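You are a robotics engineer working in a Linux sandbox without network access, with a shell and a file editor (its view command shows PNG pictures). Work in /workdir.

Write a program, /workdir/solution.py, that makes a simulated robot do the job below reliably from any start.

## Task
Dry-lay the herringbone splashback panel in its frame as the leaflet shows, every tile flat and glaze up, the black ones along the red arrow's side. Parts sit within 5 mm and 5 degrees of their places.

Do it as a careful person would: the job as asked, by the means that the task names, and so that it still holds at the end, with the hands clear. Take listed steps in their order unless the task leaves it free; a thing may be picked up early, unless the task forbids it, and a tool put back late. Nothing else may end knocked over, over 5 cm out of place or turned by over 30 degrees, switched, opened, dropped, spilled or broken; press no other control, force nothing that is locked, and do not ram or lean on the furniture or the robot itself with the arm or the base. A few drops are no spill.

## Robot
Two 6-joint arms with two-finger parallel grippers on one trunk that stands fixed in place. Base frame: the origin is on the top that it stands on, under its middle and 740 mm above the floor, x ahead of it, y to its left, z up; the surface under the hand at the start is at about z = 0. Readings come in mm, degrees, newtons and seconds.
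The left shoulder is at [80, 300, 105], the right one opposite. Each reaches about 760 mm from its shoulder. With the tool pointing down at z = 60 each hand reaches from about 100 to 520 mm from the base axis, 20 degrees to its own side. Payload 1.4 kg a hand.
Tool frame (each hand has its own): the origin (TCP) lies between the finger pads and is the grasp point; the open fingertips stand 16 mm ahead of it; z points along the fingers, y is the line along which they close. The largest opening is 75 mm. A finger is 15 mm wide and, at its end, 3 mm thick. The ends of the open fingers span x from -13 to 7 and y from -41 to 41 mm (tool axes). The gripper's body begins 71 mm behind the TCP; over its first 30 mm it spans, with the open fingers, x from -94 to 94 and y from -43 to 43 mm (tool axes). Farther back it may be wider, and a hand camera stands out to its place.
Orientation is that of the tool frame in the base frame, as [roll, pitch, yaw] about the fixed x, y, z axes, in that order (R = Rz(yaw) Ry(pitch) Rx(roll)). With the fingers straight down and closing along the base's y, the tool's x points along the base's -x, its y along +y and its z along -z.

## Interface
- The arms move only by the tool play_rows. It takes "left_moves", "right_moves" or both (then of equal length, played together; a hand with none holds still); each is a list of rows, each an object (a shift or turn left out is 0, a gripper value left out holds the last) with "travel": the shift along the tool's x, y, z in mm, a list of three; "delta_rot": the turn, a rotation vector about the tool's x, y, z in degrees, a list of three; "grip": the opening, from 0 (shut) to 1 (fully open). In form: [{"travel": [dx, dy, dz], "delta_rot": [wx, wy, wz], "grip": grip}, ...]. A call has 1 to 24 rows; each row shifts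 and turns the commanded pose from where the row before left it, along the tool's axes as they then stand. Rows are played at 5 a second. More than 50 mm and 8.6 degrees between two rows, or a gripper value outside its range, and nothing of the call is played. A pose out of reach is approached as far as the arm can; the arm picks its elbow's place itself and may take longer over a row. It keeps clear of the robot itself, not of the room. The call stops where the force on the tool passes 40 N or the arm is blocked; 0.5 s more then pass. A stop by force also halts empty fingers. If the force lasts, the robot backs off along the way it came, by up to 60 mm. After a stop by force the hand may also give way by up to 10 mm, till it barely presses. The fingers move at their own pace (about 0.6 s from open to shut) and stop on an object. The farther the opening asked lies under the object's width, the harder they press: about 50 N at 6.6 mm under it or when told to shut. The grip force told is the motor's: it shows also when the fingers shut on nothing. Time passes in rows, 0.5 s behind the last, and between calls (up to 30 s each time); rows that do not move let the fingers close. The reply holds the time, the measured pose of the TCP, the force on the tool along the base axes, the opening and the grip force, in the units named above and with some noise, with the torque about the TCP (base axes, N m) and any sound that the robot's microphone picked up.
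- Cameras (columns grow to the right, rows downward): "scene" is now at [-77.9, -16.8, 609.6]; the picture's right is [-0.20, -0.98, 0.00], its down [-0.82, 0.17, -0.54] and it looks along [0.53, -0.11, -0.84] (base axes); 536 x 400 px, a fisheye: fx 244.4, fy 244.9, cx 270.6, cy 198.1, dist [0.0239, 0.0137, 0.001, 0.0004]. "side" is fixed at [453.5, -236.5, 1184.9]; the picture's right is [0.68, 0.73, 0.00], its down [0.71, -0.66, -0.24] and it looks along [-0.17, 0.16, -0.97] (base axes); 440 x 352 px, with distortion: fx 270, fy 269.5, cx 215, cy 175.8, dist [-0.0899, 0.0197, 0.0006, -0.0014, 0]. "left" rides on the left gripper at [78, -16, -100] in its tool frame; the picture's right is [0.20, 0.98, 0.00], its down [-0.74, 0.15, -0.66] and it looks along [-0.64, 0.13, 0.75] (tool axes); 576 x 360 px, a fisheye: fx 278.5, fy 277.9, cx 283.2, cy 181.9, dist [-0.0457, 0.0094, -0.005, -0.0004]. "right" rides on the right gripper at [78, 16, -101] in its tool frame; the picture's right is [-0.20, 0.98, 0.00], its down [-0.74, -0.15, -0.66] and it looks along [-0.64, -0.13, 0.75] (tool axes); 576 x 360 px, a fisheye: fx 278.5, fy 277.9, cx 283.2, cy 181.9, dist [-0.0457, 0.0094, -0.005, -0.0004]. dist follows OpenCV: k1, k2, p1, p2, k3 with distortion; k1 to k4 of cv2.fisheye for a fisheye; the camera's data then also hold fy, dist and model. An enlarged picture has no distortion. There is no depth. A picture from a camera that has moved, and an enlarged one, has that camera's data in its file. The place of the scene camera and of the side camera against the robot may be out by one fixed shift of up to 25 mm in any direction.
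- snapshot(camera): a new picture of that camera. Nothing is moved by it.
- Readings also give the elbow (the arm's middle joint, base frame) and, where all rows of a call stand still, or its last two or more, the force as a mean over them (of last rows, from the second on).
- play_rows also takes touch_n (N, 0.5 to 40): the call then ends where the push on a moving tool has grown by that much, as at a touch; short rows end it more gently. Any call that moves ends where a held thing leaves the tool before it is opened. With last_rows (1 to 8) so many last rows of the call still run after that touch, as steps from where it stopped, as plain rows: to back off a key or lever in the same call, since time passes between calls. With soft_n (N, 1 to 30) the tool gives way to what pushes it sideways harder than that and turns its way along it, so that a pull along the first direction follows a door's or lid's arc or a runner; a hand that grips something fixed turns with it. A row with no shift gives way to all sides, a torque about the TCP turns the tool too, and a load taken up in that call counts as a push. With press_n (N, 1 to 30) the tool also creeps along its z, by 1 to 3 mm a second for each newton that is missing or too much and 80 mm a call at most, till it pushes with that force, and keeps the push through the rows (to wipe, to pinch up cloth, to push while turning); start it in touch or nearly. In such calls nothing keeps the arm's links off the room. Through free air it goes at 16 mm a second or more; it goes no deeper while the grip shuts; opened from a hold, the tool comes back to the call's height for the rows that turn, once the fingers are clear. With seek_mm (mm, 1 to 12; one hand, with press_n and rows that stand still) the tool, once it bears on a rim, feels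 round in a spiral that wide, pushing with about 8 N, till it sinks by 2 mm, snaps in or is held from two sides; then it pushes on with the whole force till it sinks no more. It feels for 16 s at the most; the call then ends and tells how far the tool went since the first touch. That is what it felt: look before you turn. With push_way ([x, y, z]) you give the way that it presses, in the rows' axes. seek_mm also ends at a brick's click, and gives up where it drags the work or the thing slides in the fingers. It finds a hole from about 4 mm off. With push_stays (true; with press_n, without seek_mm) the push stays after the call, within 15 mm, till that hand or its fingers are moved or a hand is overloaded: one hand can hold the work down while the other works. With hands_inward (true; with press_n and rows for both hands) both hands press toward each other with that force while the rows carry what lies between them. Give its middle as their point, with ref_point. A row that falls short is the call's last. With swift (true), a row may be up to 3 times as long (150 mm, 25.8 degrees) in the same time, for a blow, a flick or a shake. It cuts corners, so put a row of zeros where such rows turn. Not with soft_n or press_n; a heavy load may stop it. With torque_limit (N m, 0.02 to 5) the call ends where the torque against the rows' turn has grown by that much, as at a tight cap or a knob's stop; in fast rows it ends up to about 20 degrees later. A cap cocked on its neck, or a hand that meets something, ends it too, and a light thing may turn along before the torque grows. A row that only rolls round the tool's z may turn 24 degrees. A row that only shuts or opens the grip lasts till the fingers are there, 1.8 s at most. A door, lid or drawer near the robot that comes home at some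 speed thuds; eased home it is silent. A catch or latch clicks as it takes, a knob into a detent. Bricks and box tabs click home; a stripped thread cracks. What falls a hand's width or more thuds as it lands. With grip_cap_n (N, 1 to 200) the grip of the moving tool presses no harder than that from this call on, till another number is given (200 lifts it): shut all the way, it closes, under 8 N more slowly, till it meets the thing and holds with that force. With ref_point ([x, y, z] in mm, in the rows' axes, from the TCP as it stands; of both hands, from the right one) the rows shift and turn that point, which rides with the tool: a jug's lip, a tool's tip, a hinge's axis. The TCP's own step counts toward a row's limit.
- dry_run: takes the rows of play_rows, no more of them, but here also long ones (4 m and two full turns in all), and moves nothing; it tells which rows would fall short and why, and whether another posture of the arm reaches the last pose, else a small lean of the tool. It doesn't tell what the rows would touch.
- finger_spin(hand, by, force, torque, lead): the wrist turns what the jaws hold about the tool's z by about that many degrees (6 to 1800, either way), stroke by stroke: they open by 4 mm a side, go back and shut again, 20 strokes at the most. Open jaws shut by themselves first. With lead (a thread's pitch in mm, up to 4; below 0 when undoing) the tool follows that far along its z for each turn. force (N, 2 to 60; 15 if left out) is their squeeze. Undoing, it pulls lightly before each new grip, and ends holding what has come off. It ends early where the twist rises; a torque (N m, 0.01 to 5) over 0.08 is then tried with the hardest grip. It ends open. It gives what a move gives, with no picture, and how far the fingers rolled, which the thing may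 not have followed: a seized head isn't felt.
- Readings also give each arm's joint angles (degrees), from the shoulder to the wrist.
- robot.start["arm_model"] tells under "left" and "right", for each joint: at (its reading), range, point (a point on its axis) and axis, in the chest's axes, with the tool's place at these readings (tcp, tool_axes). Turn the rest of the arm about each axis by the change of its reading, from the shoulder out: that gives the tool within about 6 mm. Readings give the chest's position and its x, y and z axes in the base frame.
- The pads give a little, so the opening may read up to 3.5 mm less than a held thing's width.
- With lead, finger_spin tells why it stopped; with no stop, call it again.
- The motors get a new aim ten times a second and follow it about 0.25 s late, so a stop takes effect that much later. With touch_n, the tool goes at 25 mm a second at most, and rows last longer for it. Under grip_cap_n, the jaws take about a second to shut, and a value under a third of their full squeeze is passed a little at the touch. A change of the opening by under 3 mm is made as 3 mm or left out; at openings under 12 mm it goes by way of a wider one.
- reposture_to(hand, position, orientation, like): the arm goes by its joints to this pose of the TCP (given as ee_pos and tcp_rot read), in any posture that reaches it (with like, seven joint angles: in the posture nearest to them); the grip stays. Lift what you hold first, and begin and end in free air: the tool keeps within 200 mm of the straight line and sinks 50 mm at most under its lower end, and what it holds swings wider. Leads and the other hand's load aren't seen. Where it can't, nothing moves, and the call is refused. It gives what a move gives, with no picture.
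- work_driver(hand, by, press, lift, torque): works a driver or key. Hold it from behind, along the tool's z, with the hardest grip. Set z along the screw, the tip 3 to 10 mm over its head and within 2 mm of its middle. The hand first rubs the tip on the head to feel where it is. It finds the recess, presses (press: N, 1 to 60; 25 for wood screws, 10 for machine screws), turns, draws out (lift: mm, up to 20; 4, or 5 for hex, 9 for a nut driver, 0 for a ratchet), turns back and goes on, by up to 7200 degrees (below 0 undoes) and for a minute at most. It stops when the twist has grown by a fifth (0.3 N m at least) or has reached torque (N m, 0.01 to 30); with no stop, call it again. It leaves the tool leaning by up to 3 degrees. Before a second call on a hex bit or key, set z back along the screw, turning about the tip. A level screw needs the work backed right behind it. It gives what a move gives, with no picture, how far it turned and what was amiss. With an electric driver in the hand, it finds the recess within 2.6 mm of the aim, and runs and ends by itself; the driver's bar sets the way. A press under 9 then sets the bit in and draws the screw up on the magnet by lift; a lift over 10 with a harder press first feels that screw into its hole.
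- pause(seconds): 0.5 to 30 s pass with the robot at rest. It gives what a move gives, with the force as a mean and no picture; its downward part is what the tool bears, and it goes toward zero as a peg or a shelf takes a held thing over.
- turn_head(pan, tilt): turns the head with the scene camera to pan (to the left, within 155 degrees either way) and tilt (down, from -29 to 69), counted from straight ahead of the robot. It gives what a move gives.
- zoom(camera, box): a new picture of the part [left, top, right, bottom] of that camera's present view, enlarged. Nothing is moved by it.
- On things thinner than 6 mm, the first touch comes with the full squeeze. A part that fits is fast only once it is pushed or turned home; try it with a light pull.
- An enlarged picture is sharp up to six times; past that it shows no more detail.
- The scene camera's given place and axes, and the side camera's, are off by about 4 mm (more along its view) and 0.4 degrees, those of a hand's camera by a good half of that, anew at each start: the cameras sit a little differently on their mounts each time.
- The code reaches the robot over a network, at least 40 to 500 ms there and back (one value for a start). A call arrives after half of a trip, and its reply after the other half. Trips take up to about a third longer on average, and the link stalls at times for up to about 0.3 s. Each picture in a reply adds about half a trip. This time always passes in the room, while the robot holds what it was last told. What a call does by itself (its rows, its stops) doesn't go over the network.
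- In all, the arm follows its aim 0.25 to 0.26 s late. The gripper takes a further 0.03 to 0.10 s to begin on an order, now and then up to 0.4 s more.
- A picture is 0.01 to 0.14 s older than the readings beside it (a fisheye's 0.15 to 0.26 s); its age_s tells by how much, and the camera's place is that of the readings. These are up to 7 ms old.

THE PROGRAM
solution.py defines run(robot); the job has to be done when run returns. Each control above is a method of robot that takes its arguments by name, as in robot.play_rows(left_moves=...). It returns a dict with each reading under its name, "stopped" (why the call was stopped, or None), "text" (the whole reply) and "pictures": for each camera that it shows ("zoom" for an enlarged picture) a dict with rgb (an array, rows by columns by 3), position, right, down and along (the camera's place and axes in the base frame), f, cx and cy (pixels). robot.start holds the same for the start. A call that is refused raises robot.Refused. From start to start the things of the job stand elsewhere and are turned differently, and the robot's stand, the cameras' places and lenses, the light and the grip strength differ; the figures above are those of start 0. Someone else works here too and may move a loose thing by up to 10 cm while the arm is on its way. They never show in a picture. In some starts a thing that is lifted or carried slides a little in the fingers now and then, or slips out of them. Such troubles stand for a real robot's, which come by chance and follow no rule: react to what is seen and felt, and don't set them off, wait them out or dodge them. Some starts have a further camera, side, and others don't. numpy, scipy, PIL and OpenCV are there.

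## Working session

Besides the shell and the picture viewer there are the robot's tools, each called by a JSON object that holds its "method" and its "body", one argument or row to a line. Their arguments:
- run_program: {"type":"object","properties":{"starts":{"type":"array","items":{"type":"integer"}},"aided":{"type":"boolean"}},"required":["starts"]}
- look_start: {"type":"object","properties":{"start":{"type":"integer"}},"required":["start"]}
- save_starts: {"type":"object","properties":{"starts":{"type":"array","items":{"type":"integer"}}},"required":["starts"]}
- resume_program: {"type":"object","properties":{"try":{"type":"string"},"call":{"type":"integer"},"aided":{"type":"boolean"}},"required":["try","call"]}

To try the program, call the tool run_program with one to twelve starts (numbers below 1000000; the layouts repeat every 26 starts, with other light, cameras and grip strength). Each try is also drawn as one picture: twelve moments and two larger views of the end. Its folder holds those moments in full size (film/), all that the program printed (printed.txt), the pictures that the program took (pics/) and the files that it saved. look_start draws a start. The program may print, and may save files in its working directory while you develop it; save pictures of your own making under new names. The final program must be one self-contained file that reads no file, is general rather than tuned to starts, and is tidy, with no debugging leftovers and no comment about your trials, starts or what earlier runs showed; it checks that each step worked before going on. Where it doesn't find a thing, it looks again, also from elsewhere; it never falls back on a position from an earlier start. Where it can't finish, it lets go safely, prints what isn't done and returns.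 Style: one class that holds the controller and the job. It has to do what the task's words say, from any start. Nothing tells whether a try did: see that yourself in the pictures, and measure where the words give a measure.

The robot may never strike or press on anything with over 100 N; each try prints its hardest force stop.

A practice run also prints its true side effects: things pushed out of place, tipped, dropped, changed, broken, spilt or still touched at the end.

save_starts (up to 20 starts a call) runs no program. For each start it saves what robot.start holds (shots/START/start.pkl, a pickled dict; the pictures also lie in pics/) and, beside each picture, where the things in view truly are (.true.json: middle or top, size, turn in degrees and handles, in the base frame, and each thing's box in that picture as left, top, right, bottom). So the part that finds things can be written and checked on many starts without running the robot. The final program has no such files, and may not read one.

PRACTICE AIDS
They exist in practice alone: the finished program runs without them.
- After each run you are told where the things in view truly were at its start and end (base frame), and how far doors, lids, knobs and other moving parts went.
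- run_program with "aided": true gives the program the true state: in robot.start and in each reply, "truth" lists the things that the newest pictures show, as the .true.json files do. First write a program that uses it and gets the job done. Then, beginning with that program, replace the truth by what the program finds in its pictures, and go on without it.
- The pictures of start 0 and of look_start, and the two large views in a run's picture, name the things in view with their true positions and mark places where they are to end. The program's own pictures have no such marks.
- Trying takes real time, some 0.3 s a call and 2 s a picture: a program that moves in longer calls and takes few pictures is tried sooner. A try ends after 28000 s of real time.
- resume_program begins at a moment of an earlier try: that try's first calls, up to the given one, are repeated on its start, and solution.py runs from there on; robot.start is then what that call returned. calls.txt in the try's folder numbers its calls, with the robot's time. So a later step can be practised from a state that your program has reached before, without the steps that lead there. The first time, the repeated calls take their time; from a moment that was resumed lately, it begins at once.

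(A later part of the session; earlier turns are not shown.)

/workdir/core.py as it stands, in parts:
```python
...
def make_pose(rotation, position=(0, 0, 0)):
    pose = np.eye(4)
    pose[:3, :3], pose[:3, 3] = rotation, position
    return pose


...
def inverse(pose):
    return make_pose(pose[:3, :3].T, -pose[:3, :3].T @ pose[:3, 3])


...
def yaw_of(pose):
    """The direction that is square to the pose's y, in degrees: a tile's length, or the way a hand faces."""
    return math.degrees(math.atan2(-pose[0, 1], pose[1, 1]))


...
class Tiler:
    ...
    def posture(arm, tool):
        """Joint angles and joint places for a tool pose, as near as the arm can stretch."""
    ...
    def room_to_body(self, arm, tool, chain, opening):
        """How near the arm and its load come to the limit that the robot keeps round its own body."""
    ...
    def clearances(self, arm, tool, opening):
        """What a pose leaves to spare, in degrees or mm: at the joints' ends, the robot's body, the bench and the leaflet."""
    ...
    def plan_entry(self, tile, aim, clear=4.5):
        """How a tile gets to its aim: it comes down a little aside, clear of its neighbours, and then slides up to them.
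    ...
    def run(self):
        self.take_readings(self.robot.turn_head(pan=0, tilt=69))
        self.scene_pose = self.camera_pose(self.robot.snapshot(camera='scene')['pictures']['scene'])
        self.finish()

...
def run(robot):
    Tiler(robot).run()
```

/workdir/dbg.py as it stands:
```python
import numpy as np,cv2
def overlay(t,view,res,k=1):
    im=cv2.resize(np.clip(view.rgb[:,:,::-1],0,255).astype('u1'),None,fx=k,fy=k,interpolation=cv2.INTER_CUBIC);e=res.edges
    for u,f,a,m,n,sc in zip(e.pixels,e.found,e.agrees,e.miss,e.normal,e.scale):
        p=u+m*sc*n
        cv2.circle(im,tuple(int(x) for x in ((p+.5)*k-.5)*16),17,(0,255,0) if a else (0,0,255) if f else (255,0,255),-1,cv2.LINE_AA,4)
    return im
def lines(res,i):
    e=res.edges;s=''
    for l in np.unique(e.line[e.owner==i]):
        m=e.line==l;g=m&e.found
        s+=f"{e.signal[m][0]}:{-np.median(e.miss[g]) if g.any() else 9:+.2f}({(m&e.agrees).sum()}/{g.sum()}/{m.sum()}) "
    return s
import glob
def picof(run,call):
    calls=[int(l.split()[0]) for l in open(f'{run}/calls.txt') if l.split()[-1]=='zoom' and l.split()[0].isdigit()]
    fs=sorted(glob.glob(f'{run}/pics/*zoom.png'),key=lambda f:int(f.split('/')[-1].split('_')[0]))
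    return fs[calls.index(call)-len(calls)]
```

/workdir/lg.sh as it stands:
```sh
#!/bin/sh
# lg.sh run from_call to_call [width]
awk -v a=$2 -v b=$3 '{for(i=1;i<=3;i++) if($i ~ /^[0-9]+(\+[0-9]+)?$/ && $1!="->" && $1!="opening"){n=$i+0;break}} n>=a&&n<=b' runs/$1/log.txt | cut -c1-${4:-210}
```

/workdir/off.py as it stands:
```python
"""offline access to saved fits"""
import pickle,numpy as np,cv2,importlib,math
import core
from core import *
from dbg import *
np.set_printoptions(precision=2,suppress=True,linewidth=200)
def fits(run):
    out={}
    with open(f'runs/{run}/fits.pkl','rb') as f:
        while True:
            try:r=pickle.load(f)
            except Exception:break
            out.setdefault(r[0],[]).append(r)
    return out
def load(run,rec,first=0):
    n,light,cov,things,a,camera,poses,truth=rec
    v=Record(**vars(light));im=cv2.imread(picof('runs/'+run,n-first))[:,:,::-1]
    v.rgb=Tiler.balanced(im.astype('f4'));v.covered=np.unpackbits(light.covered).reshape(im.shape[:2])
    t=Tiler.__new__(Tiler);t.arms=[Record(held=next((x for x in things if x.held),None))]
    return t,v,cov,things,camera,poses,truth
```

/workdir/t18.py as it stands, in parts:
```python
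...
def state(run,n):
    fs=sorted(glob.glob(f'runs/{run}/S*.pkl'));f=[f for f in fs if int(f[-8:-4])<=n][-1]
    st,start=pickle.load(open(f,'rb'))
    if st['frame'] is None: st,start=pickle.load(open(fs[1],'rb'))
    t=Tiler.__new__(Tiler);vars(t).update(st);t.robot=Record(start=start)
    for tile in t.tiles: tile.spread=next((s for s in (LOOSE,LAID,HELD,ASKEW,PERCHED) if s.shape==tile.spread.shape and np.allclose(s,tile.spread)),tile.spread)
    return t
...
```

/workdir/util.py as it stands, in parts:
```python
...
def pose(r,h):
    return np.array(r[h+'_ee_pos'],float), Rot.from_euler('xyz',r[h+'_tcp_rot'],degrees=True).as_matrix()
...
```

View /workdir/runs/035_start53/film.png

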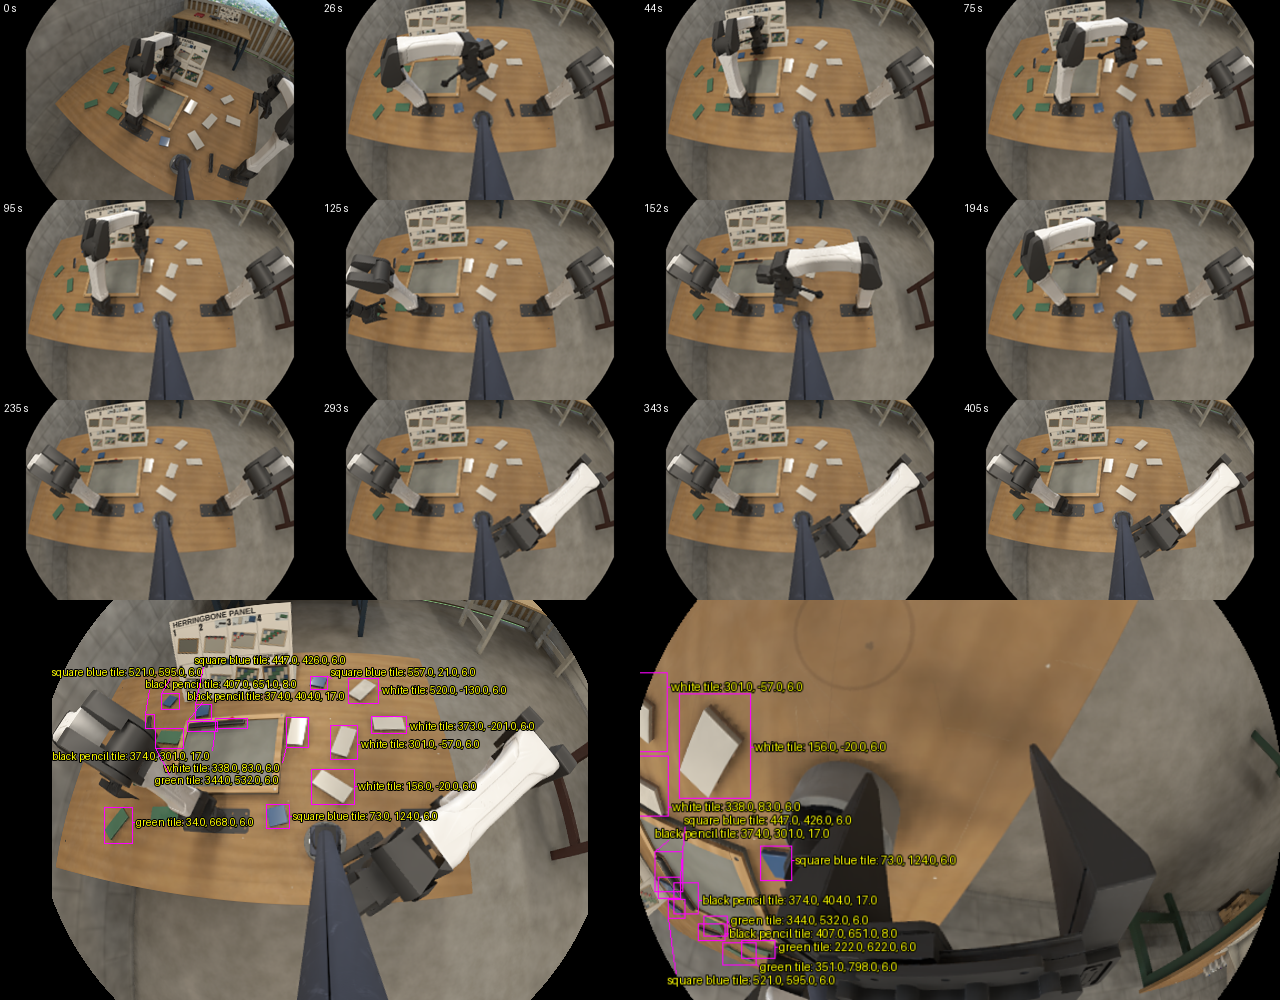

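```bash
cd /workdir && cat t18.py | head -20; cat t25.py; grep -n -e '^===' -e '^survey' -e '^search' runs/035_start53/log.txt | head -12; cat > t49.py <<'EOF'
import pickle,sys,glob
from core import *
from t18 import state
np.set_printoptions(precision=1,suppress=True,linewidth=200)
t=state('035_start53',int(sorted(glob.glob('runs/035_start53/S*.pkl'))[-1][-8:-4]))
print([a.base for a in t.arms],[a.error[10:13] for a in t.arms])
for i,pos,rot in ((0,[27.7,133.0,102.4],[178.7,-1.6,81.4]),(1,[22.7,-153.6,107.6],[179.2,-2.5,-70.5]),(1,[-46.5,-131.0,105.2],[179.4,0.3,-59.1]),(1,[-93.6,-123.2,104.2],[179.4,-0.4,-49.5])):
    a=t.arms[i];p=make_pose(Rotation.from_euler('xyz',rot,degrees=True).as_matrix(),pos)
    print(i,pos,t.room_to_body(a,p,t.posture(a,p).chain,75),np.degrees(t.posture(a,p).angles))
R=pickle.load(open('runs/035_start53/routes.pkl','rb'))
for n,i,err,start,goal,opening,poses in R:
    if 136<n<156: print(n,i,start[:3,3],goal[:3,3],round(yaw_of(goal)),min(min(t.clearances(t.arms[i],p,75)) for p in poses).round(1),np.array(list(t.clearances(t.arms[i],goal,75))))
EOF
python3 t49.py
```

```text
"""detection on hand pictures: misses and false finds"""
from t17 import *
import off,random
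from multiprocessing import Pool
def state(run,n):
    fs=sorted(glob.glob(f'runs/{run}/S*.pkl'));f=[f for f in fs if int(f[-8:-4])<=n][-1]
    st,start=pickle.load(open(f,'rb'))
    if st['frame'] is None: st,start=pickle.load(open(fs[1],'rb'))
    t=Tiler.__new__(Tiler);vars(t).update(st);t.robot=Record(start=start)
    for tile in t.tiles: tile.spread=next((s for s in (LOOSE,LAID,HELD,ASKEW,PERCHED) if s.shape==tile.spread.shape and np.allclose(s,tile.spread)),tile.spread)
    return t
def one(run):
    F=off.fits(run);out=[];ims=[];hit=0
    log=open(f'runs/{run}/log.txt').read().split('\n')
    ns=[int(l.split()[1]) for l,nx in zip(log,log[1:]) if l.split()[:1]==['look'] and 'tr=1' in l and (nx.split()[:1]==['sup'] or 'foc=' in l)]
    ns=[n for n in ns if n in F];random.seed(1);ns=sorted(random.sample(ns,min(len(ns),N)))
    for n in ns:
        _,v,cov,things,camera,poses,tr=off.load(run,F[n][0]);tr=[m for m in tr if 'tile' in m['name']]
        if any(x.held for x in things) or not tr or v.pose[2,3]<125: continue
        v.pose=camera;t=state(run,n);t.tiles=[]
from t18 import *
from replay import draw
run,n=sys.argv[1],int(sys.argv[2]);t=state(run,n)
draw(t);im=cv2.imread('pics/z.png');cv2.imwrite('pics/map.png',im)
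1:=== 2 t=1 black tile (column 1, row 1)
2:survey 2
4:search 11 black
30:=== 53 t=69 black tile (column 3, row 1)
52:=== 86 t=113 black tile (column 5, row 1)
53:survey 86
55:search 94 black
154:=== 192 t=299 black tile (column 5, row 1)
155:survey 192
160:=== 196 t=304 black tile (column 5, row 1)
161:survey 196
166:=== 200 t=310 black tile (column 5, row 1)
[array([ 59.9, 300.1, 105. ]), array([  59.9, -299.9,  105. ])] [array([ 5.1, -7.2,  0.3]), array([ 4.7, -5. , -0.2])]
0 [27.7, 133.0, 102.4] 14.215790877086945 [-101.4  -10.9  119.9   72.7   -1.2   -2.8]
1 [22.7, -153.6, 107.6] 17.08710885887541 [104.9 -14.6 121.7  75.4  -0.6  -4.6]
1 [-46.5, -131.0, 105.2] -3.101559414859395 [121.6  -6.3 115.   71.   -0.6   0.7]
1 [-93.6, -123.2, 104.2] 11.716279182722815 [130.5   1.9 107.5  71.   -0.6   0. ]
138 0 [137.8 487.6 113.8] [  5.  125.7 100. ] -107 9.6 [ 17.3  12.5  10.2 127.  475. ]
140 0 [ 29.4 117.6 101.6] [  5.  125.7 100. ] -107 10.2 [ 17.3  12.5  10.2 127.  475. ]
141 0 [ 29.3 117.7 101.6] [  5.  125.7 100. ] -107 10.2 [ 17.3  12.5  10.2 127.  475. ]
142 0 [ 29.4 117.6 101.6] [-70.5 145.4 100. ] -99 9.2 [ 16.3  12.9  20.8 127.  477. ]
143 0 [ 29.4 117.6 101.6] [-70.5 145.4 100. ] -99 9.2 [ 16.3  12.9  20.8 127.  477. ]
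144 0 [ 29.4 117.6 101.6] [-70.5 145.4 100. ] -99 9.2 [ 16.3  12.9  20.8 127.  477. ]
145 0 [ 29.4 117.6 101.6] [134.8 485.5 110. ] 68 11.0 [ 15.9  11.   44.  137.  334.2]
147 1 [ 135.3 -484.4  109.4] [ -53.  -415.7  100. ] -68 9.6 [ 14.7   9.6  36.5 127.  552.5 108.4]
149 1 [ -52.1 -415.3  102.3] [ -95.  -123.6  100. ] 131 8.8 [ 11.7   8.8  14.1 127.  624.4]
151 1 [  27.3 -151.3  103. ] [ -95.  -123.6  100. ] 131 8.8 [ 11.7   8.8  14.1 127.  624.4]
153 1 [ -92.2 -121.8   99.2] [ 134.8 -485.3  110. ] -68 -15.6 [ 15.5  10.4  38.6 137.  615.7  76.4]
154 1 [ -46.1 -127.6   99.9] [ 134.8 -485.3  110. ] -68 -12.9 [ 15.5  10.4  38.6 137.  615.7  76.4]
155 1 [ -45.4 -127.9  100.4] [ 134.8 -485.3  110. ] -68 -12.5 [ 15.5  10.4  38.6 137.  615.7  76.4]
```

```bash
cd /workdir && sed -n '53,70p' runs/035_start53/log.txt | cut -c1-200; sed -n '54p' runs/035_start53/log.txt | tr ' ' '\n' | grep -v '^$' | tr '\n' ' ' | cut -c1-700; echo; python3 t25.py 035_start53 192; ls runs/035_start53/pics | sed -n '1,200p' | tr '\n' ' ' | cut -c1-1500; cat tile.py
```

```text
survey 86
-> frame (283.3,291.7,-0.0|0.0) 13 whi(530.0,-138.6,0.0|140.8) whi(313.8,-63.3,0.0|160.4) gre(46.7,658.6,0.0|141.3) blu(571.1,12.1,-0.0|73.2) blu(86.6,115.7,0.0|15.4) whi(383.7,-208.9,0.0|93.9) blu(46
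search 94 black
  look 97 l tr=0 d[0.4 -1.0 -0.3|-0.2 -0.2 0.1] sd[2.8 2.4 2.1] n=21/21
  sup fra0.00 gre1.00
  look 99 l tr=1 d[-0.5 0.1 -1.6|-0.5 -0.7 0.1] sd[2.4 2.3 1.4] n=48/48
  sup fra0.00 gre1.00
  look 101 l tr=0 d[0.0 0.0 0.0|0.0 0.0 0.0] sd[3.2 2.7 2.3] n=0/0
  sup fra0.00 gre0.00 gre0.00
  calibrate 102 right
    look 108 r tr=1W d[11.1 1.0 -5.4|0.7 -1.6 -0.3] sd[0.4 0.3 0.3] n=363/434
    look 110 r tr=1 d[-1.6 -2.1 -2.0|0.0 -0.0 0.3] sd[0.6 1.3 0.7] n=198/199
  look 112 r tr=1 d[0.6 -1.1 -0.5|-0.5 -0.1 0.4] sd[2.7 3.6 2.8] n=54/54
  sup fra1.00 whi0.75
  look 116 l tr=1 d[0.7 0.6 1.6|-1.1 -0.4 -0.3] sd[0.9 0.6 1.3] n=142/157
  sup fra0.87 gre0.25 gre1.00
  look 118 l tr=1 d[-0.1 -0.5 0.4|-0.3 0.0 0.2] sd[1.6 1.6 0.5] n=217/218
  sup fra0.00 blu0.00 blu1.00 bla0.00 gre1.00 gre1.00 gre0.99
-> frame (283.3,291.7,-0.0|0.0) 13 whi(530.0,-138.6,0.0|140.8) whi(313.8,-63.3,0.0|160.4) gre(46.7,658.6,0.0|141.3) blu(571.1,12.1,-0.0|73.2) blu(86.6,115.7,0.0|15.4) whi(383.7,-208.9,0.0|93.9) blu(460.1,417.0,0.0|6.7) whi(351.3,75.8,0.0|173.9) whi(169.9,-29.3,0.0|55.1) blu(533.2,585.3,0.0|65.2) gre(357.8,521.4,-0.0|80.6) 

000_left.json 000_left.png 000_right.json 000_right.png 000_scene.json 000_scene.png 000_side.json 000_side.png 002_scene.json 002_scene.png 006_zoom.json 006_zoom.png 007_zoom.json 007_zoom.png 008_zoom.json 008_zoom.png 009_zoom.json 009_zoom.png 010_zoom.json 010_zoom.png 011_zoom.json 011_zoom.png 012_zoom.json 012_zoom.png 015_zoom.json 015_zoom.png 017_zoom.json 017_zoom.png 019_zoom.json 019_zoom.png 021_zoom.json 021_zoom.png 024_zoom.json 024_zoom.png 028_zoom.json 028_zoom.png 039_zoom.json 039_zoom.png 045_zoom.json 045_zoom.png 052_zoom.json 052_zoom.png 058_zoom.json 058_zoom.png 062_zoom.json 062_zoom.png 066_zoom.json 066_zoom.png 072_zoom.json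 072_zoom.png 078_zoom.json 078_zoom.png 084_zoom.json 084_zoom.png 091_zoom.json 091_zoom.png 097_zoom.json 097_zoom.png 101_zoom.json 101_zoom.png 105_zoom.json 105_zoom.png 106_zoom.json 106_zoom.png 107_zoom.json 107_zoom.png 108_zoom.json 108_zoom.png 109_zoom.json 109_zoom.png 110_zoom.json 110_zoom.png 114_zoom.json 114_zoom.png 116_zoom.json 116_zoom.png 119_zoom.json 119_zoom.png 124_zoom.json 124_zoom.png 126_zoom.json 126_zoom.png 127_zoom.json 127_zoom.png 130_zoom.json 130_zoom.png 132_zoom.json 132_zoom.png 137_zoom.json 137_zoom.png 139_zoom.json 139_zoom.png 143_zoom.json 143_zoom.png 146_zoom.json 146_zoom.png 149_zoom.json 149_zoom.png 151_zoom.json 151_zoom.png 155_zoom.json 155_zoom.png 161_zoom.json 161_zoom.png 176_zoom.json 176_zoom.png 181_zoom.json 181_zoom.png 
import cv2,sys,numpy as np
def mont(ims,cols=3,size=None):
    H=max(i.shape[0] for i in ims);W=max(i.shape[1] for i in ims)
    g=[cv2.copyMakeBorder(i,0,H-i.shape[0],0,W-i.shape[1],0) for i in ims]
    while len(g)%cols:g.append(g[0]*0)
    m=np.vstack([np.hstack(g[i:i+cols]) for i in range(0,len(g),cols)])
    if size: m=cv2.resize(m,None,fx=size,fy=size,interpolation=cv2.INTER_AREA)
    return m
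if __name__=='__main__':
    ims=[]
    for f in sys.argv[3:]:
        i=cv2.imread(f);cv2.putText(i,f.split('/')[-1][:-4],(5,20),0,0.6,(0,255,255),1);ims.append(i)
    cv2.imwrite('/workdir/pics/z.png',mont(ims,int(sys.argv[1]),float(sys.argv[2])))
```

View /workdir/pics/map.png

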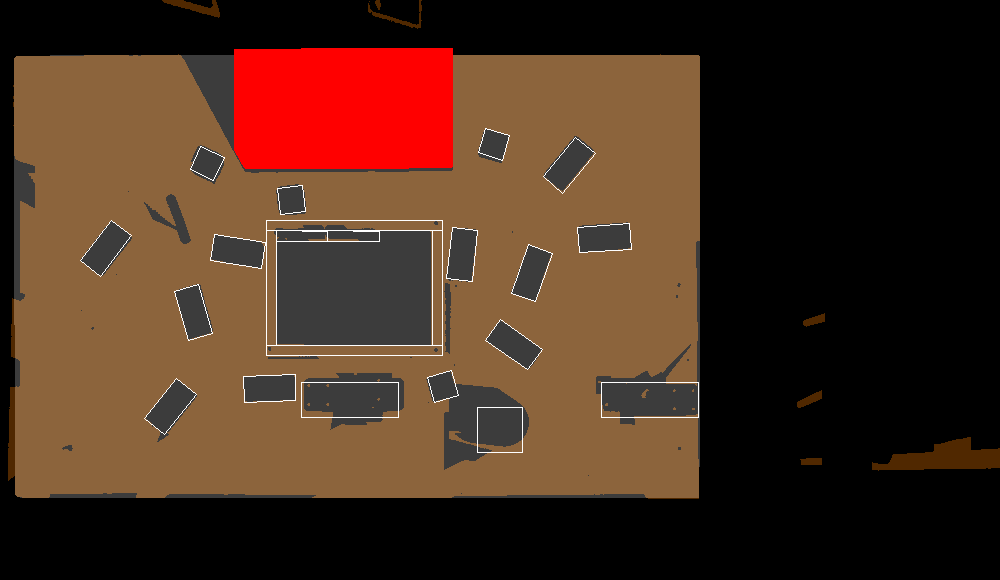

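```bash
cd /workdir && grep -n "def picof" -A8 dbg.py; python3 - <<'EOF'
from dbg import *
import subprocess
fs=[picof('runs/035_start53',n) for n in (94,116,118,124)]
print(fs)
subprocess.run(['python3','tile.py','2','0.75']+fs)
EOF
```

```text
15:def picof(run,call):
16-    calls=[int(l.split()[0]) for l in open(f'{run}/calls.txt') if l.split()[-1]=='zoom' and l.split()[0].isdigit()]
17-    fs=sorted(glob.glob(f'{run}/pics/*zoom.png'),key=lambda f:int(f.split('/')[-1].split('_')[0]))
18-    return fs[calls.index(call)-len(calls)]
['runs/035_start53/pics/110_zoom.png', 'runs/035_start53/pics/137_zoom.png', 'runs/035_start53/pics/139_zoom.png', 'runs/035_start53/pics/146_zoom.png']
```

View /workdir/pics/z.png

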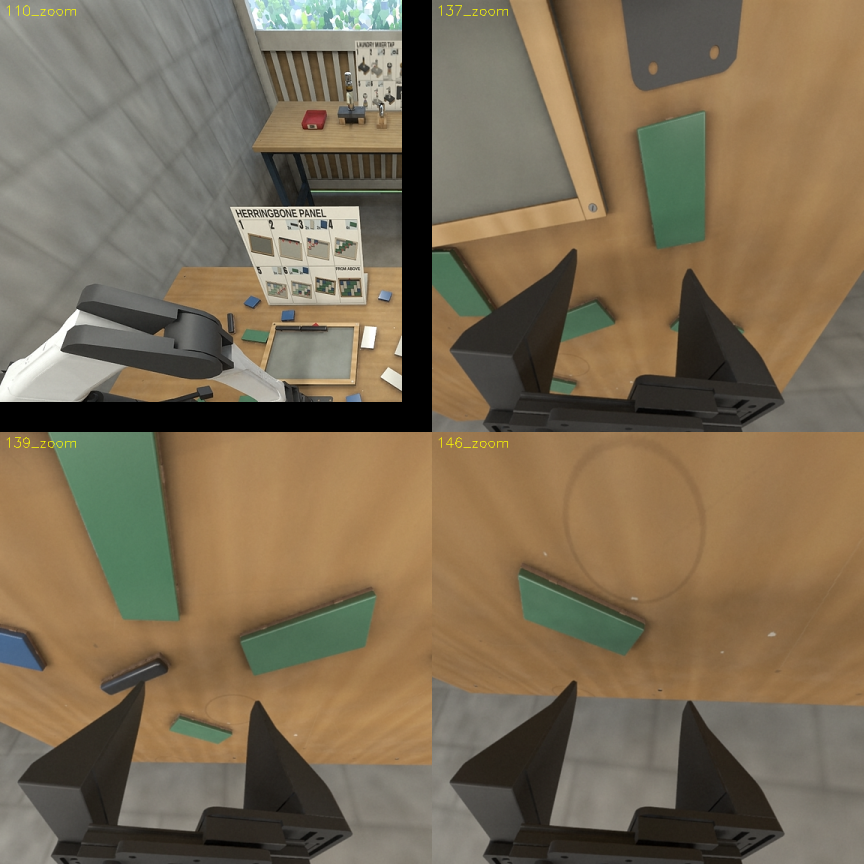

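```bash
cd /workdir && grep -h '!!' runs/035_*/log.txt | sed -e 's/[0-9.]\+/N/g' | cut -c1-150 | sort | uniq -c | sort -rn | head; grep -l blocked runs/03[3-5]_*/log.txt; python3 - <<'EOF'
from core import *
from t18 import state
np.set_printoptions(precision=1,suppress=True,linewidth=200)
t=state('035_start52',317)
for x in t.tiles:
    if x.slot is not None:
        p=inverse(t.frame.pose)@x.pose;print(x.slot.name,p[:3,3],round(yaw_of(p),1),p[:3,3]-x.slot.place[:3,3])
s=t.slots[7];w=Record(kind=s.kind,pose=t.frame.pose@s.aim);print(t.plan_entry(w,s.aim),s.aim[:3,3])
EOF
```

```text
    102    !! N None [('right hand out of reach,', "row N (row N: the arm would meet the robot's body; short by N mm and N degrees)")]
     10    !! N stopped in row N (left hand): the held thing left the tool; the commanded pose is now the measured one []
      6    !! N None [('left hand out of reach, ', "row N (row N: the arm would meet the robot's body; short by N mm and N degrees)")]
      1    !! N stopped in row N (right hand): the arm was blocked; the commanded pose is now the measured one []
      1    !! N None [('right hand out of reach,', 'row N (row N: joint N at its end (N is at the shoulder); short by N mm and N degrees)')]
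      1    !! N None [('left hand out of reach, ', 'row N (row N: joint N at its end (N is at the shoulder); short by N mm and N degrees)')]
runs/035_start53/log.txt
blue tile (column 1, row 2) [ 67.7 129.8   9.4] 0.1 [ 0.7 -0.2 -0. ]
blue tile (column 3, row 2) [67.6 26.4  9.4] -0.1 [0.6 0.4 0. ]
black tile (column 5, row 1) [  96.3 -102.4    9.4] 90.5 [-7.7  1.6 -0. ]
white tile (column 2, row 2) [41.9 78.6  9.4] 0.2 [0.9 0.6 0. ]
white tile (column 1, row 3) [ -9.4 129.6   9.4] 0.2 [ 1.6 -0.4  0. ]
black tile (column 3, row 1) [104.3   0.3   9.4] 89.2 [ 0.3  0.3 -0. ]
black tile (column 1, row 1) [104.  104.4   9.4] -90.0 [ 0.   0.4 -0. ]
namespace(aim=array([[  0. ,  -1. ,   0. ,  67.4],
       [  1. ,   0. ,   0. , -25. ],
       [  0. ,   0. ,   1. ,   9.4],
       [  0. ,   0. ,   0. ,   1. ]]), aside=array([-12.,   0.]), least=np.float64(-25.668892381520347), over_batten=array([False, False])) [ 67.4 -51.7   9.4]
```

```bash
cd /workdir && grep -n TROUBLE runs/035_start{54,56,59,64,66,69}/log.txt | cut -c1-160; grep -n -A3 '^ *correct' runs/035_start63/log.txt | grep -e correct | cut -c1-150
```

```text
runs/035_start54/log.txt:366:TROUBLE 594 white tile (column 5, row 3) the white tile is not seen between the fingers
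runs/035_start54/log.txt:370:TROUBLE 598 white tile (column 5, row 3) the white tile is not where it was
runs/035_start56/log.txt:171:TROUBLE 252 blue tile (column 3, row 2) the blue tile is not seen between the fingers
runs/035_start56/log.txt:175:TROUBLE 258 blue tile (column 3, row 2) the blue tile is not where it was
runs/035_start59/log.txt:86:TROUBLE 143 black tile (column 5, row 1) the fingers did not get down beside the black tile
runs/035_start59/log.txt:98:TROUBLE 157 black tile (column 5, row 1) the tile slipped out of the fingers
runs/035_start59/log.txt:122:TROUBLE 189 black tile (column 5, row 1) the tile slipped out of the fingers
runs/035_start59/log.txt:407:TROUBLE 551 white tile (column 6, row 2) the tile slipped out of the fingers
runs/035_start64/log.txt:102:TROUBLE 204 black tile (column 5, row 1) the black tile does not go into its place
runs/035_start64/log.txt:260:TROUBLE 428 blue tile (column 3, row 2) the blue tile is not where it was
runs/035_start66/log.txt:68:TROUBLE 146 black tile (column 1, row 1) the black tile does not go into its place
runs/035_start66/log.txt:99:TROUBLE 169 black tile (column 1, row 1) the black tile is not where it was
runs/035_start66/log.txt:311:TROUBLE 473 green tile (column 4, row 2) the fingers did not get down beside the green tile
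runs/035_start66/log.txt:460:TROUBLE 675 white tile (column 6, row 2) the fingers did not get down beside the white tile
runs/035_start66/log.txt:537:TROUBLE 776 green tile (column 5, row 5) the fingers did not get down beside the green tile
runs/035_start69/log.txt:23:TROUBLE 37 black tile (column 1, row 1) the frame is not where it was
runs/035_start69/log.txt:103:TROUBLE 160 black tile (column 5, row 1) the black tile is not where it was
runs/035_start69/log.txt:156:TROUBLE 287 black tile (column 5, row 1) the black tile does not go into its place
228:correct 337 green tile (column 4, row 2)
238:correct 353 green tile (column 4, row 2)
248:correct 366 green tile (column 4, row 2)
258:correct 378 green tile (column 4, row 2)
268:correct 391 green tile (column 4, row 2)
374:correct 513 green tile (column 1, row 5)
```

```bash
cd /workdir && f() { sed -e 's/ sd\[[^]]*\]//' -e 's/ moved\[[^]]*\]//' -e 's/ d\[[^]]*\]//' | cut -c1-150; }; ./lg.sh 035_start66 78 146 300 | f | head -50; echo; ./lg.sh 035_start64 140 204 300 | f | grep -v look | head -24
```

```text
  look 80 l tr=1 n=90/102 foc=0.50 (423.5,64.1,15.1|-89.9) est-true [-0.4  6.1 -0.9] 0.1
  settle 80+4 ok=0 miss[0.7 -2.2 -1.8|-0.5 -0.0 -0.2] lead[ 3.7 -2.4 -4.1]
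  settle 84+4 ok=0 miss[-0.1 -2.5 -5.5|0.0 -0.2 -0.2] lead[ 4.6 -7.3 -6.5]
  look 91 l tr=1 n=104/107 foc=0.00 (426.5,67.6,29.7|-90.0 t0.9) est-true [-0.5  8.7 -1.3] 0.0
  settle 92+0 ok=1 miss[0.4 0.1 -0.4|0.1 -0.3 0.0] lead[0.5 0.1 1.7]
  look 93 l tr=1 n=126/134 foc=1.00 (416.0,59.8,28.8|-90.1 t0.7) est-true [ 0.  10.9 -1.2] -0.1
  settle 93+1 ok=1 miss[0.0 -0.8 -0.4|0.1 0.1 0.3] lead[ 0.6 -0.6  1.3]
  look 95 l tr=1 n=124/137 foc=1.00 (416.5,58.3,28.7|-90.1) est-true [-0.5 10.3 -1.3] -0.1
  settle 95+0 ok=1 miss[-0.4 -1.1 -0.3|0.0 0.1 0.2] lead[ 0.6 -0.6  1.3]
  settle 95+4 ok=1 miss[-0.3 0.4 0.3|-0.0 0.0 0.3] lead[1.5 0.3 2.9]
  settle 99+1 ok=1 miss[0.5 -0.3 -1.2|0.3 0.2 0.2] lead[ 1.8 -0.3  1.7]
  look 101 l tr=1 n=99/111 foc=1.00 (423.2,59.7,13.5|-90.3 t0.9) est-true [ 0.2  6.6 -1.5] -0.3
  settle 101+6 ok=0 miss[-0.0 2.4 -2.1|0.1 -0.2 0.1] lead[1.8 6.4 1.9]
  look 108 l tr=1 n=88/99 foc=0.50 (424.0,63.2,14.8|-90.1 t0.9) est-true [-0.   8.3 -1.2] -0.1
  settle 108+4 ok=0 miss[1.0 -1.8 -1.4|-0.6 -0.1 -0.1] lead[ 3.6 -0.5 -4.2]
  settle 112+4 ok=0 miss[0.4 -1.7 -4.8|-0.3 -0.0 -0.3] lead[ 4.9 -5.8 -6. ]
  look 119 l tr=1 n=108/111 foc=0.50 (425.1,65.1,29.1|-89.7) est-true [ 0.1  7.1 -0.9] 0.3
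  settle 120+1 ok=1 miss[0.7 0.4 -0.9|-0.2 -0.1 0.0] lead[ 2.5 -1.   2.9]
  look 122 l tr=1 n=133/149 foc=1.00 (414.1,59.8,29.4|-89.9 t0.5) est-true [ 0.1 10.9 -1.6] 0.1
  settle 122+1 ok=1 miss[-0.3 -0.9 -1.6|0.4 0.4 0.1] lead[ 2.2 -1.9  1.3]
  look 124 l tr=1 n=134/149 foc=1.00 (414.5,56.2,29.9|-90.0 t0.6) est-true [-0.6 10.3 -1.1] -0.0
  settle 124+0 ok=1 miss[-0.2 -1.1 -1.5|0.4 0.5 0.1] lead[ 2.2 -1.9  1.3]
  settle 124+2 ok=1 miss[-0.9 -0.0 -1.2|-0.0 0.2 -0.2] lead[-0.2 -1.7 -1.3]
  settle 126+2 ok=1 miss[0.9 -0.1 1.2|-0.3 -0.2 -0.1] lead[ 2.5 -0.8  1.8]
  look 129 l tr=1 n=92/108 foc=1.00 (422.5,61.5,11.3|-90.1 t1.1) est-true [-0.4  8.4 -0.7] -0.1
  settle 129+6 ok=0 miss[-0.8 -2.2 -2.2|-0.4 0.1 -0.1] lead[1.6 3.4 1.4]
  look 136 l tr=1 n=94/101 foc=0.25 (425.1,67.0,14.6|-89.9) est-true [ 0.1  8.  -1.4] 0.1
  settle 136+4 ok=0 miss[0.7 -2.0 -1.5|-0.2 -0.1 -0.0] lead[ 4.1 -1.9 -4.4]
  settle 140+4 ok=0 miss[0.9 -0.7 -5.0|-0.2 -0.0 -0.1] lead[ 5.9 -4.3 -6.2]
TROUBLE 146 black tile (column 1, row 1) the black tile does not go into its place
=== 146 t=158 black tile (column 1, row 1)

  settle 143+1 ok=1 miss[0.7 -0.3 -0.2|-0.1 -0.5 0.2] lead[ 1.7 -1.4  1.2]
  settle 145+1 ok=1 miss[-0.2 0.4 1.0|-0.2 0.4 -0.3] lead[ 1.6 -1.   2.1]
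  settle 146+4 ok=0 miss[-0.1 -0.5 1.9|0.1 -0.2 -0.3] lead[ 1.2 -0.3  0.7]
  settle 150+6 ok=0 miss[-0.1 3.2 -0.3|0.1 -0.1 0.0] lead[ 2.2 10.9 -4. ]
  settle 157+6 ok=0 miss[-0.2 5.2 -0.8|-0.1 -0.2 -0.0] lead[-0.5 10.8 -0.4]
  settle 164+4 ok=0 miss[0.1 5.2 0.3|0.3 -0.0 0.2] lead[-2.7 11.1  0.6]
  settle 168+4 ok=0 miss[0.1 7.5 -2.9|-0.3 0.2 -0.3] lead[-2.1  6.  -6.2]
  settle 176+0 ok=1 miss[1.2 -0.6 -0.5|-0.2 -0.5 0.2] lead[ 1.3 -0.6  1.5]
  settle 177+1 ok=1 miss[0.0 -0.4 0.7|0.1 -0.3 0.0] lead[ 1.3 -1.   2.1]
  settle 178+2 ok=1 miss[0.2 -0.1 -0.9|0.1 0.2 0.1] lead[ 1.4 -0.8 -0.1]
  settle 180+6 ok=0 miss[-0.1 3.8 -0.4|0.3 -0.1 -0.1] lead[ 3.8 11.  -2.9]
  settle 187+6 ok=0 miss[-1.3 5.6 2.2|0.2 -0.1 0.1] lead[-2.2 11.  -0.1]
  settle 194+4 ok=0 miss[1.3 6.2 -0.3|0.7 -0.0 -0.1] lead[ 0.6 11.   1.8]
  settle 198+4 ok=0 miss[-1.0 7.2 -3.2|-0.6 0.5 -0.2] lead[-3.5  5.8 -6.6]
TROUBLE 204 black tile (column 5, row 1) the black tile does not go into its place
=== 204 t=216 black tile (column 5, row 1)
```

```bash
cd /workdir && f() { sed -e 's/ sd\[[^]]*\]//' -e 's/ moved\[[^]]*\]//' -e 's/ d\[[^]]*\]//' | cut -c1-150; }; ./lg.sh 035_start64 100 290 300 | f | grep -e look -e '^lay' -e opening -e '^pick' -e TROUB -e '^put' -e inspect | head -44; awk '($1>=150 && $1<=172)' runs/035_start64/moves.txt | sed -e 's/ q \[[^]]*\]//' | cut -c1-150 | awk 'NR%2'
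```

```text
  look 101 r tr=1 n=129/138 foc=0.85 (421.8,-338.6,18.6|-91.3 t0.7) est-true [-3.3 13.4 -3.4] -0.3
  look 112 r tr=1 n=178/179 foc=0.97 (417.1,-337.6,29.2|-88.6 t3.0) est-true [-3.6 13.  -3.8] 0.4
  look 115 r tr=1 n=173/174 foc=1.00 (415.2,-343.3,28.9|-89.9) est-true [-3.8 11.6 -3.1] 0.1
  look 124 r tr=1 n=111/122 foc=0.84 (422.5,-338.8,17.5|-91.2 t0.9) est-true [-3.5 13.4 -2.5] -1.2
  look 131 r tr=1 n=122/132 foc=0.84 (423.4,-339.0,18.5|-89.9 t0.5) est-true [-2.6 13.  -3.5] -0.9
  look 142 r tr=1 n=162/167 foc=0.81 (418.3,-338.0,28.9|-89.0 t2.7) est-true [-3.6 12.6 -4.1] -0.0
  look 145 r tr=1 n=196/198 foc=1.00 (412.0,-344.0,29.1|-89.3 t0.6) est-true [-4.  12.  -3.9] 0.7
  look 157 r tr=1 n=129/135 foc=0.79 (421.9,-338.4,19.0|-90.9 t0.7) est-true [-3.1 13.7 -3. ] -0.9
  look 164 r tr=1 n=131/136 foc=0.79 (422.4,-338.9,18.4|-89.8) est-true [-3.6 14.1 -2.6] -0.8
  look 175 r tr=1 n=175/176 foc=0.96 (416.3,-336.9,29.5|-89.0 t3.0) est-true [-3.6 12.8 -3.5] 0.0
  look 177 r tr=1 n=201/202 foc=1.00 (410.0,-344.7,29.0|-89.6 t0.9) est-true [-2.9 12.2 -3. ] 0.4
  look 187 r tr=1 n=128/135 foc=0.79 (421.6,-338.3,19.3|-91.0 t1.1) est-true [-3.4 13.9 -2.7] -0.0
  look 194 r tr=1 n=114/119 foc=0.78 (423.5,-338.7,15.8|-90.1) est-true [-3.5 13.3 -2.2] -0.1
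TROUBLE 204 black tile (column 5, row 1) the black tile does not go into its place
put_down 206 right (492.0,-328.0,0.0|-90.0)
  look 208 r tr=1 n=209/214 foc=1.00 (485.0,-327.2,41.4|-89.2 t1.0) est-true [-4.  11.7 -3.6] 0.8
  opening 35.0 -> 34.6 
  look 215 r tr=1 n=168/179 foc=0.84 (493.0,-325.2,-0.0|-88.9) est-true [-2.  14.8 -0. ] 1.1
  look 219 r tr=1 n=336/339
  look 221 r tr=1 n=307/319
  look 223 r tr=1 n=290/292
  look 225 r tr=1 n=306/314
  look 227 r tr=1 n=343/351
pick 227 right black(493.0,-323.7,-0.0|-89.0) (493.0,-323.7,-0.0|-89.0) 0
  look 229 r tr=1 n=197/203 foc=0.98 (492.1,-323.1,-0.0|-88.7) est-true [-2.9 16.9 -0. ] 1.3
  look 233 r tr=1 n=166/172 foc=0.96 (492.3,-323.3,-0.0|-88.5) est-true [-2.7 16.7 -0. ] 1.5
  opening 0.0 -> 20.4 
  look 239 r tr=1 n=176/182 foc=1.00 (492.7,-323.0,11.0|-88.2 t0.5) est-true [-1.2 16.   0. ] 0.8
lay 241 right black tile (column 5, row 1) (421.5,-337.4,9.4|90.1)
  look 244 r tr=1 n=201/241 foc=1.00 (414.5,-337.7,39.4|89.1 t0.9) est-true [-3.3 17.4 -0.6] 1.1
  look 253 r tr=1 n=106/153 foc=0.00 (422.3,-334.8,19.0|90.5) est-true [-2.7 17.2 -1. ] 0.5
  look 261 r tr=1 n=159/211 foc=1.00 (419.6,-335.8,29.3|90.1 t1.5) est-true [-3.2 18.2 -0.7] 0.1
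  look 264 r tr=1 n=175/183 foc=0.00 (414.2,-342.4,28.4|90.2) est-true [-2.8 17.6 -0.6] 0.2
  look 270 r tr=1 n=98/143 foc=0.00 (421.6,-336.3,18.3|90.1) est-true [-2.4 17.7 -0.7] 0.1
  look 278 r tr=1 n=172/209 foc=1.00 (418.8,-334.3,29.3|90.5 t1.6) est-true [-3.  17.8 -1.7] 0.5
  look 281 r tr=1 n=183/191 foc=0.00 (411.9,-344.4,28.2|89.9 t0.4) est-true [-3.  17.6 -0.8] 0.9
  look 285 r tr=1 n=93/134 foc=0.00 (422.3,-334.5,16.8|90.0) est-true [-2.7 17.5 -1.2] 1.0
150 r 1 [-0.5  0.4 -1. ] [-0.3  0.  -0. ] pos [418.3, -356.0, 38.0] [179.5, 19.2, 89.5] F [2.9, -1.1, 0.0] w 20.6
152 r 1 [3.4 0.9 0.3] [0.  0.7 0. ] pos [426.2, -348.6, 41.6] [179.6, 19.7, 88.9] F [2.5, -3.1, 2.3] w 20.6
154 r 1 [ 2.4 -0.1 -0.1] [ 0.   0.7 -0.1] pos [426.8, -348.7, 40.6] [179.1, 19.6, 89.1] F [1.5, -1.4, 1.7] w 20.6
156 r 1 [ 0.1 -0.1  0.4] [ 0.1  0.4 -0. ] pos [426.8, -348.6, 40.2] [179.3, 19.2, 89.1] F [-1.1, -1.5, 0.2] w 20.6
159 r 2 [-4.2 -0.6  1.5] [-0.1 -0.2 -0.5] pos [428.2, -349.2, 39.1] [179.0, 18.9, 90.2] F [0.5, -1.5, 1.1] w 20.6
161 r 1 [-0.8 -0.8 -1.7] [0.3 0.1 0. ] pos [426.5, -349.7, 37.0] [179.0, 18.5, 89.9] F [-0.5, -2.3, -1.5] w 20.6
163 r 1 [-0.4  0.1 -1.3] [ 0.   0.  -0.1] pos [426.7, -349.5, 39.9] [179.4, 18.4, 90.2] F [-1.8, -1.4, -1.2] w 20.6
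166 r 2 [-4.1 -1.1  1.2] [-0.   0.1 -0.3] pos [427.0, -349.4, 38.8] [179.2, 18.7, 90.0] F [1.7, -2.5, -1.3] w 20.6
168 r 1 [-0.1 -0.6 -0.3] [-0.  -0.  -0.1] pos [426.0, -349.5, 39.0] [179.3, 18.7, 89.9] F [2.2, -0.9, -0.5] w 20.6
170 r 3 [-9.1 -0.4  4.5] [ 0.2 -0.3  0. ] pos [425.6, -351.9, 35.3] [179.3, 18.3, 90.8] F [-4.2, -0.8, 0.5] w 20.6
172 r 1 [0.  0.2 0.1] [ 0.2 -0.1  0.4] pos [426.0, -351.9, 35.4] [179.1, 18.2, 90.3] F [-0.2, 0.1, 2.4] w 20.6
```

```bash
cd /workdir && f() { sed -e 's/ sd\[[^]]*\]//' -e 's/ moved\[[^]]*\]//' -e 's/ d\[[^]]*\]//' | cut -c1-170; }; ./lg.sh 035_start63 325 400 300 | f | grep -e look -e '^lay' -e '^pick' -e TROUB -e '^put' -e drag | head -17; echo; cat t39.py | head -20; python3 t39.py 035_start52 415 -137 black | tail -12 | cut -c1-150
```

```text
  look 327 l tr=1 n=238/243 foc=1.00 (382.5,209.4,21.0|-90.3 t0.5) est-true [-3.5 10.4  0. ] 0.7
    look 335 l tr=1 n=262/267 foc=1.00 (385.0,213.0,16.1|-89.8 t7.6) est-true [-3.  11.2  1. ] 0.2 off[0.7 4.3 6.7|7.6 -0.2 0.1]
    look 337 l tr=1 n=238/238 foc=1.00 (385.0,213.0,16.1|-89.8 t7.3) est-true [-3.  11.2  1. ] 0.2 off[0.7 4.3 6.7|7.3 -0.3 0.0]
    drag 337 left green(385.0,213.0,16.1|-89.8 t7.3) (-0.0,0.0,28.0|-17.0) [ 5.2 -0.7  0. ] True
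      look 339 l tr=1 n=319/325 foc=1.00 (385.5,213.1,16.0|-90.1 t7.6) est-true [-2.4 11.3  1. ] -0.1 off[1.2 4.4 6.6|7.6 0.5 -0.3]
      look 351 l tr=1 n=297/311 foc=1.00 (385.4,210.3,15.9|-90.0 t6.6) est-true [-2.4 10.6  0.8] -0.0 off[1.1 1.6 6.5|6.5 1.2 -0.2]
      look 353 l tr=1 n=297/297 foc=1.00 (385.5,210.6,15.7|-90.1 t6.6) est-true [-2.6 10.9  0.6] -0.1 off[1.2 1.9 6.3|6.5 -0.7 -0.3]
    drag 353 left green(385.5,210.6,15.7|-90.1 t6.6) (-0.0,0.0,28.0|-16.9) [ 2.9 -1.3  0. ] True
      look 355 l tr=1 n=304/315 foc=1.00 (385.5,210.8,15.9|-90.1 t7.0) est-true [-2.5 11.   0.8] -0.1 off[1.2 2.1 6.5|7.0 0.2 -0.3]
      look 364 l tr=1 n=300/308 foc=1.00 (385.5,210.4,15.4|-90.1 t7.2) est-true [-2.3 10.7  0.4] -0.1 off[1.1 1.7 6.0|7.0 1.8 -0.3]
      look 366 l tr=1 n=298/298 foc=1.00 (385.6,210.6,15.6|-90.2 t6.6) est-true [-2.4 10.9  0.5] -0.2 off[1.2 1.9 6.2|6.6 -0.4 -0.3]
    drag 366 left green(385.6,210.6,15.6|-90.2 t6.6) (-0.0,0.0,28.0|-16.8) [ 2.9 -1.3  0. ] True
      look 368 l tr=1 n=309/320 foc=1.00 (385.6,210.9,15.8|-90.1 t7.1) est-true [-2.3 11.2  0.8] -0.1 off[1.3 2.2 6.4|7.1 0.4 -0.3]
      look 376 l tr=1 n=304/314 foc=1.00 (385.3,210.1,15.3|-90.1 t7.1) est-true [-2.5 10.4  0.3] -0.1 off[1.0 1.5 5.9|6.9 1.5 -0.3]
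      look 378 l tr=1 n=299/300 foc=0.99 (385.5,210.6,15.7|-90.1 t6.6) est-true [-2.6 10.9  0.7] -0.1 off[1.1 1.9 6.3|6.6 -0.0 -0.3]
    drag 378 left green(385.5,210.6,15.7|-90.1 t6.6) (-0.0,0.0,28.0|-16.8) [ 3.  -1.1  0. ] True
      look 380 l tr=1 n=312/320 foc=1.00 (385.6,210.7,16.1|-90.1 t7.0) est-true [-2.3 11.   1. ] -0.1 off[1.3 2.0 6.7|7.0 0.4 -0.3]

from t18 import *
import sys
run=sys.argv[1];F=off.fits(run);x,y=map(float,sys.argv[2:4]);last=None
for n in sorted(F):
    _,_,_,things,_,camera,poses,_=F[n][0]
    for th,p in zip(things,poses):
        if th.kind==sys.argv[4] and math.dist(th.pose[:2,3],(x,y))<28 and not th.held:
            if last is None or math.dist(last,th.pose[:2,3])>.7: print(n,th.pose[:2,3],round(yaw_of(th.pose),1),camera[:3,3]);last=th.pose[:2,3]
212 [ 415.31 -136.72] 90.3 [ 401.91 -228.37  133.57]
295 [ 407.45 -136.8 ] 90.6 [ 324.41 -318.73  159.66]
317 [ 406.68 -136.81] 90.3 [298.29   8.26 158.07]
374 [ 411.6  -137.14] 86.0 [358.88 -78.16 164.5 ]
393 [ 414.51 -137.21] 88.3 [ 372.98 -109.53  163.54]
```

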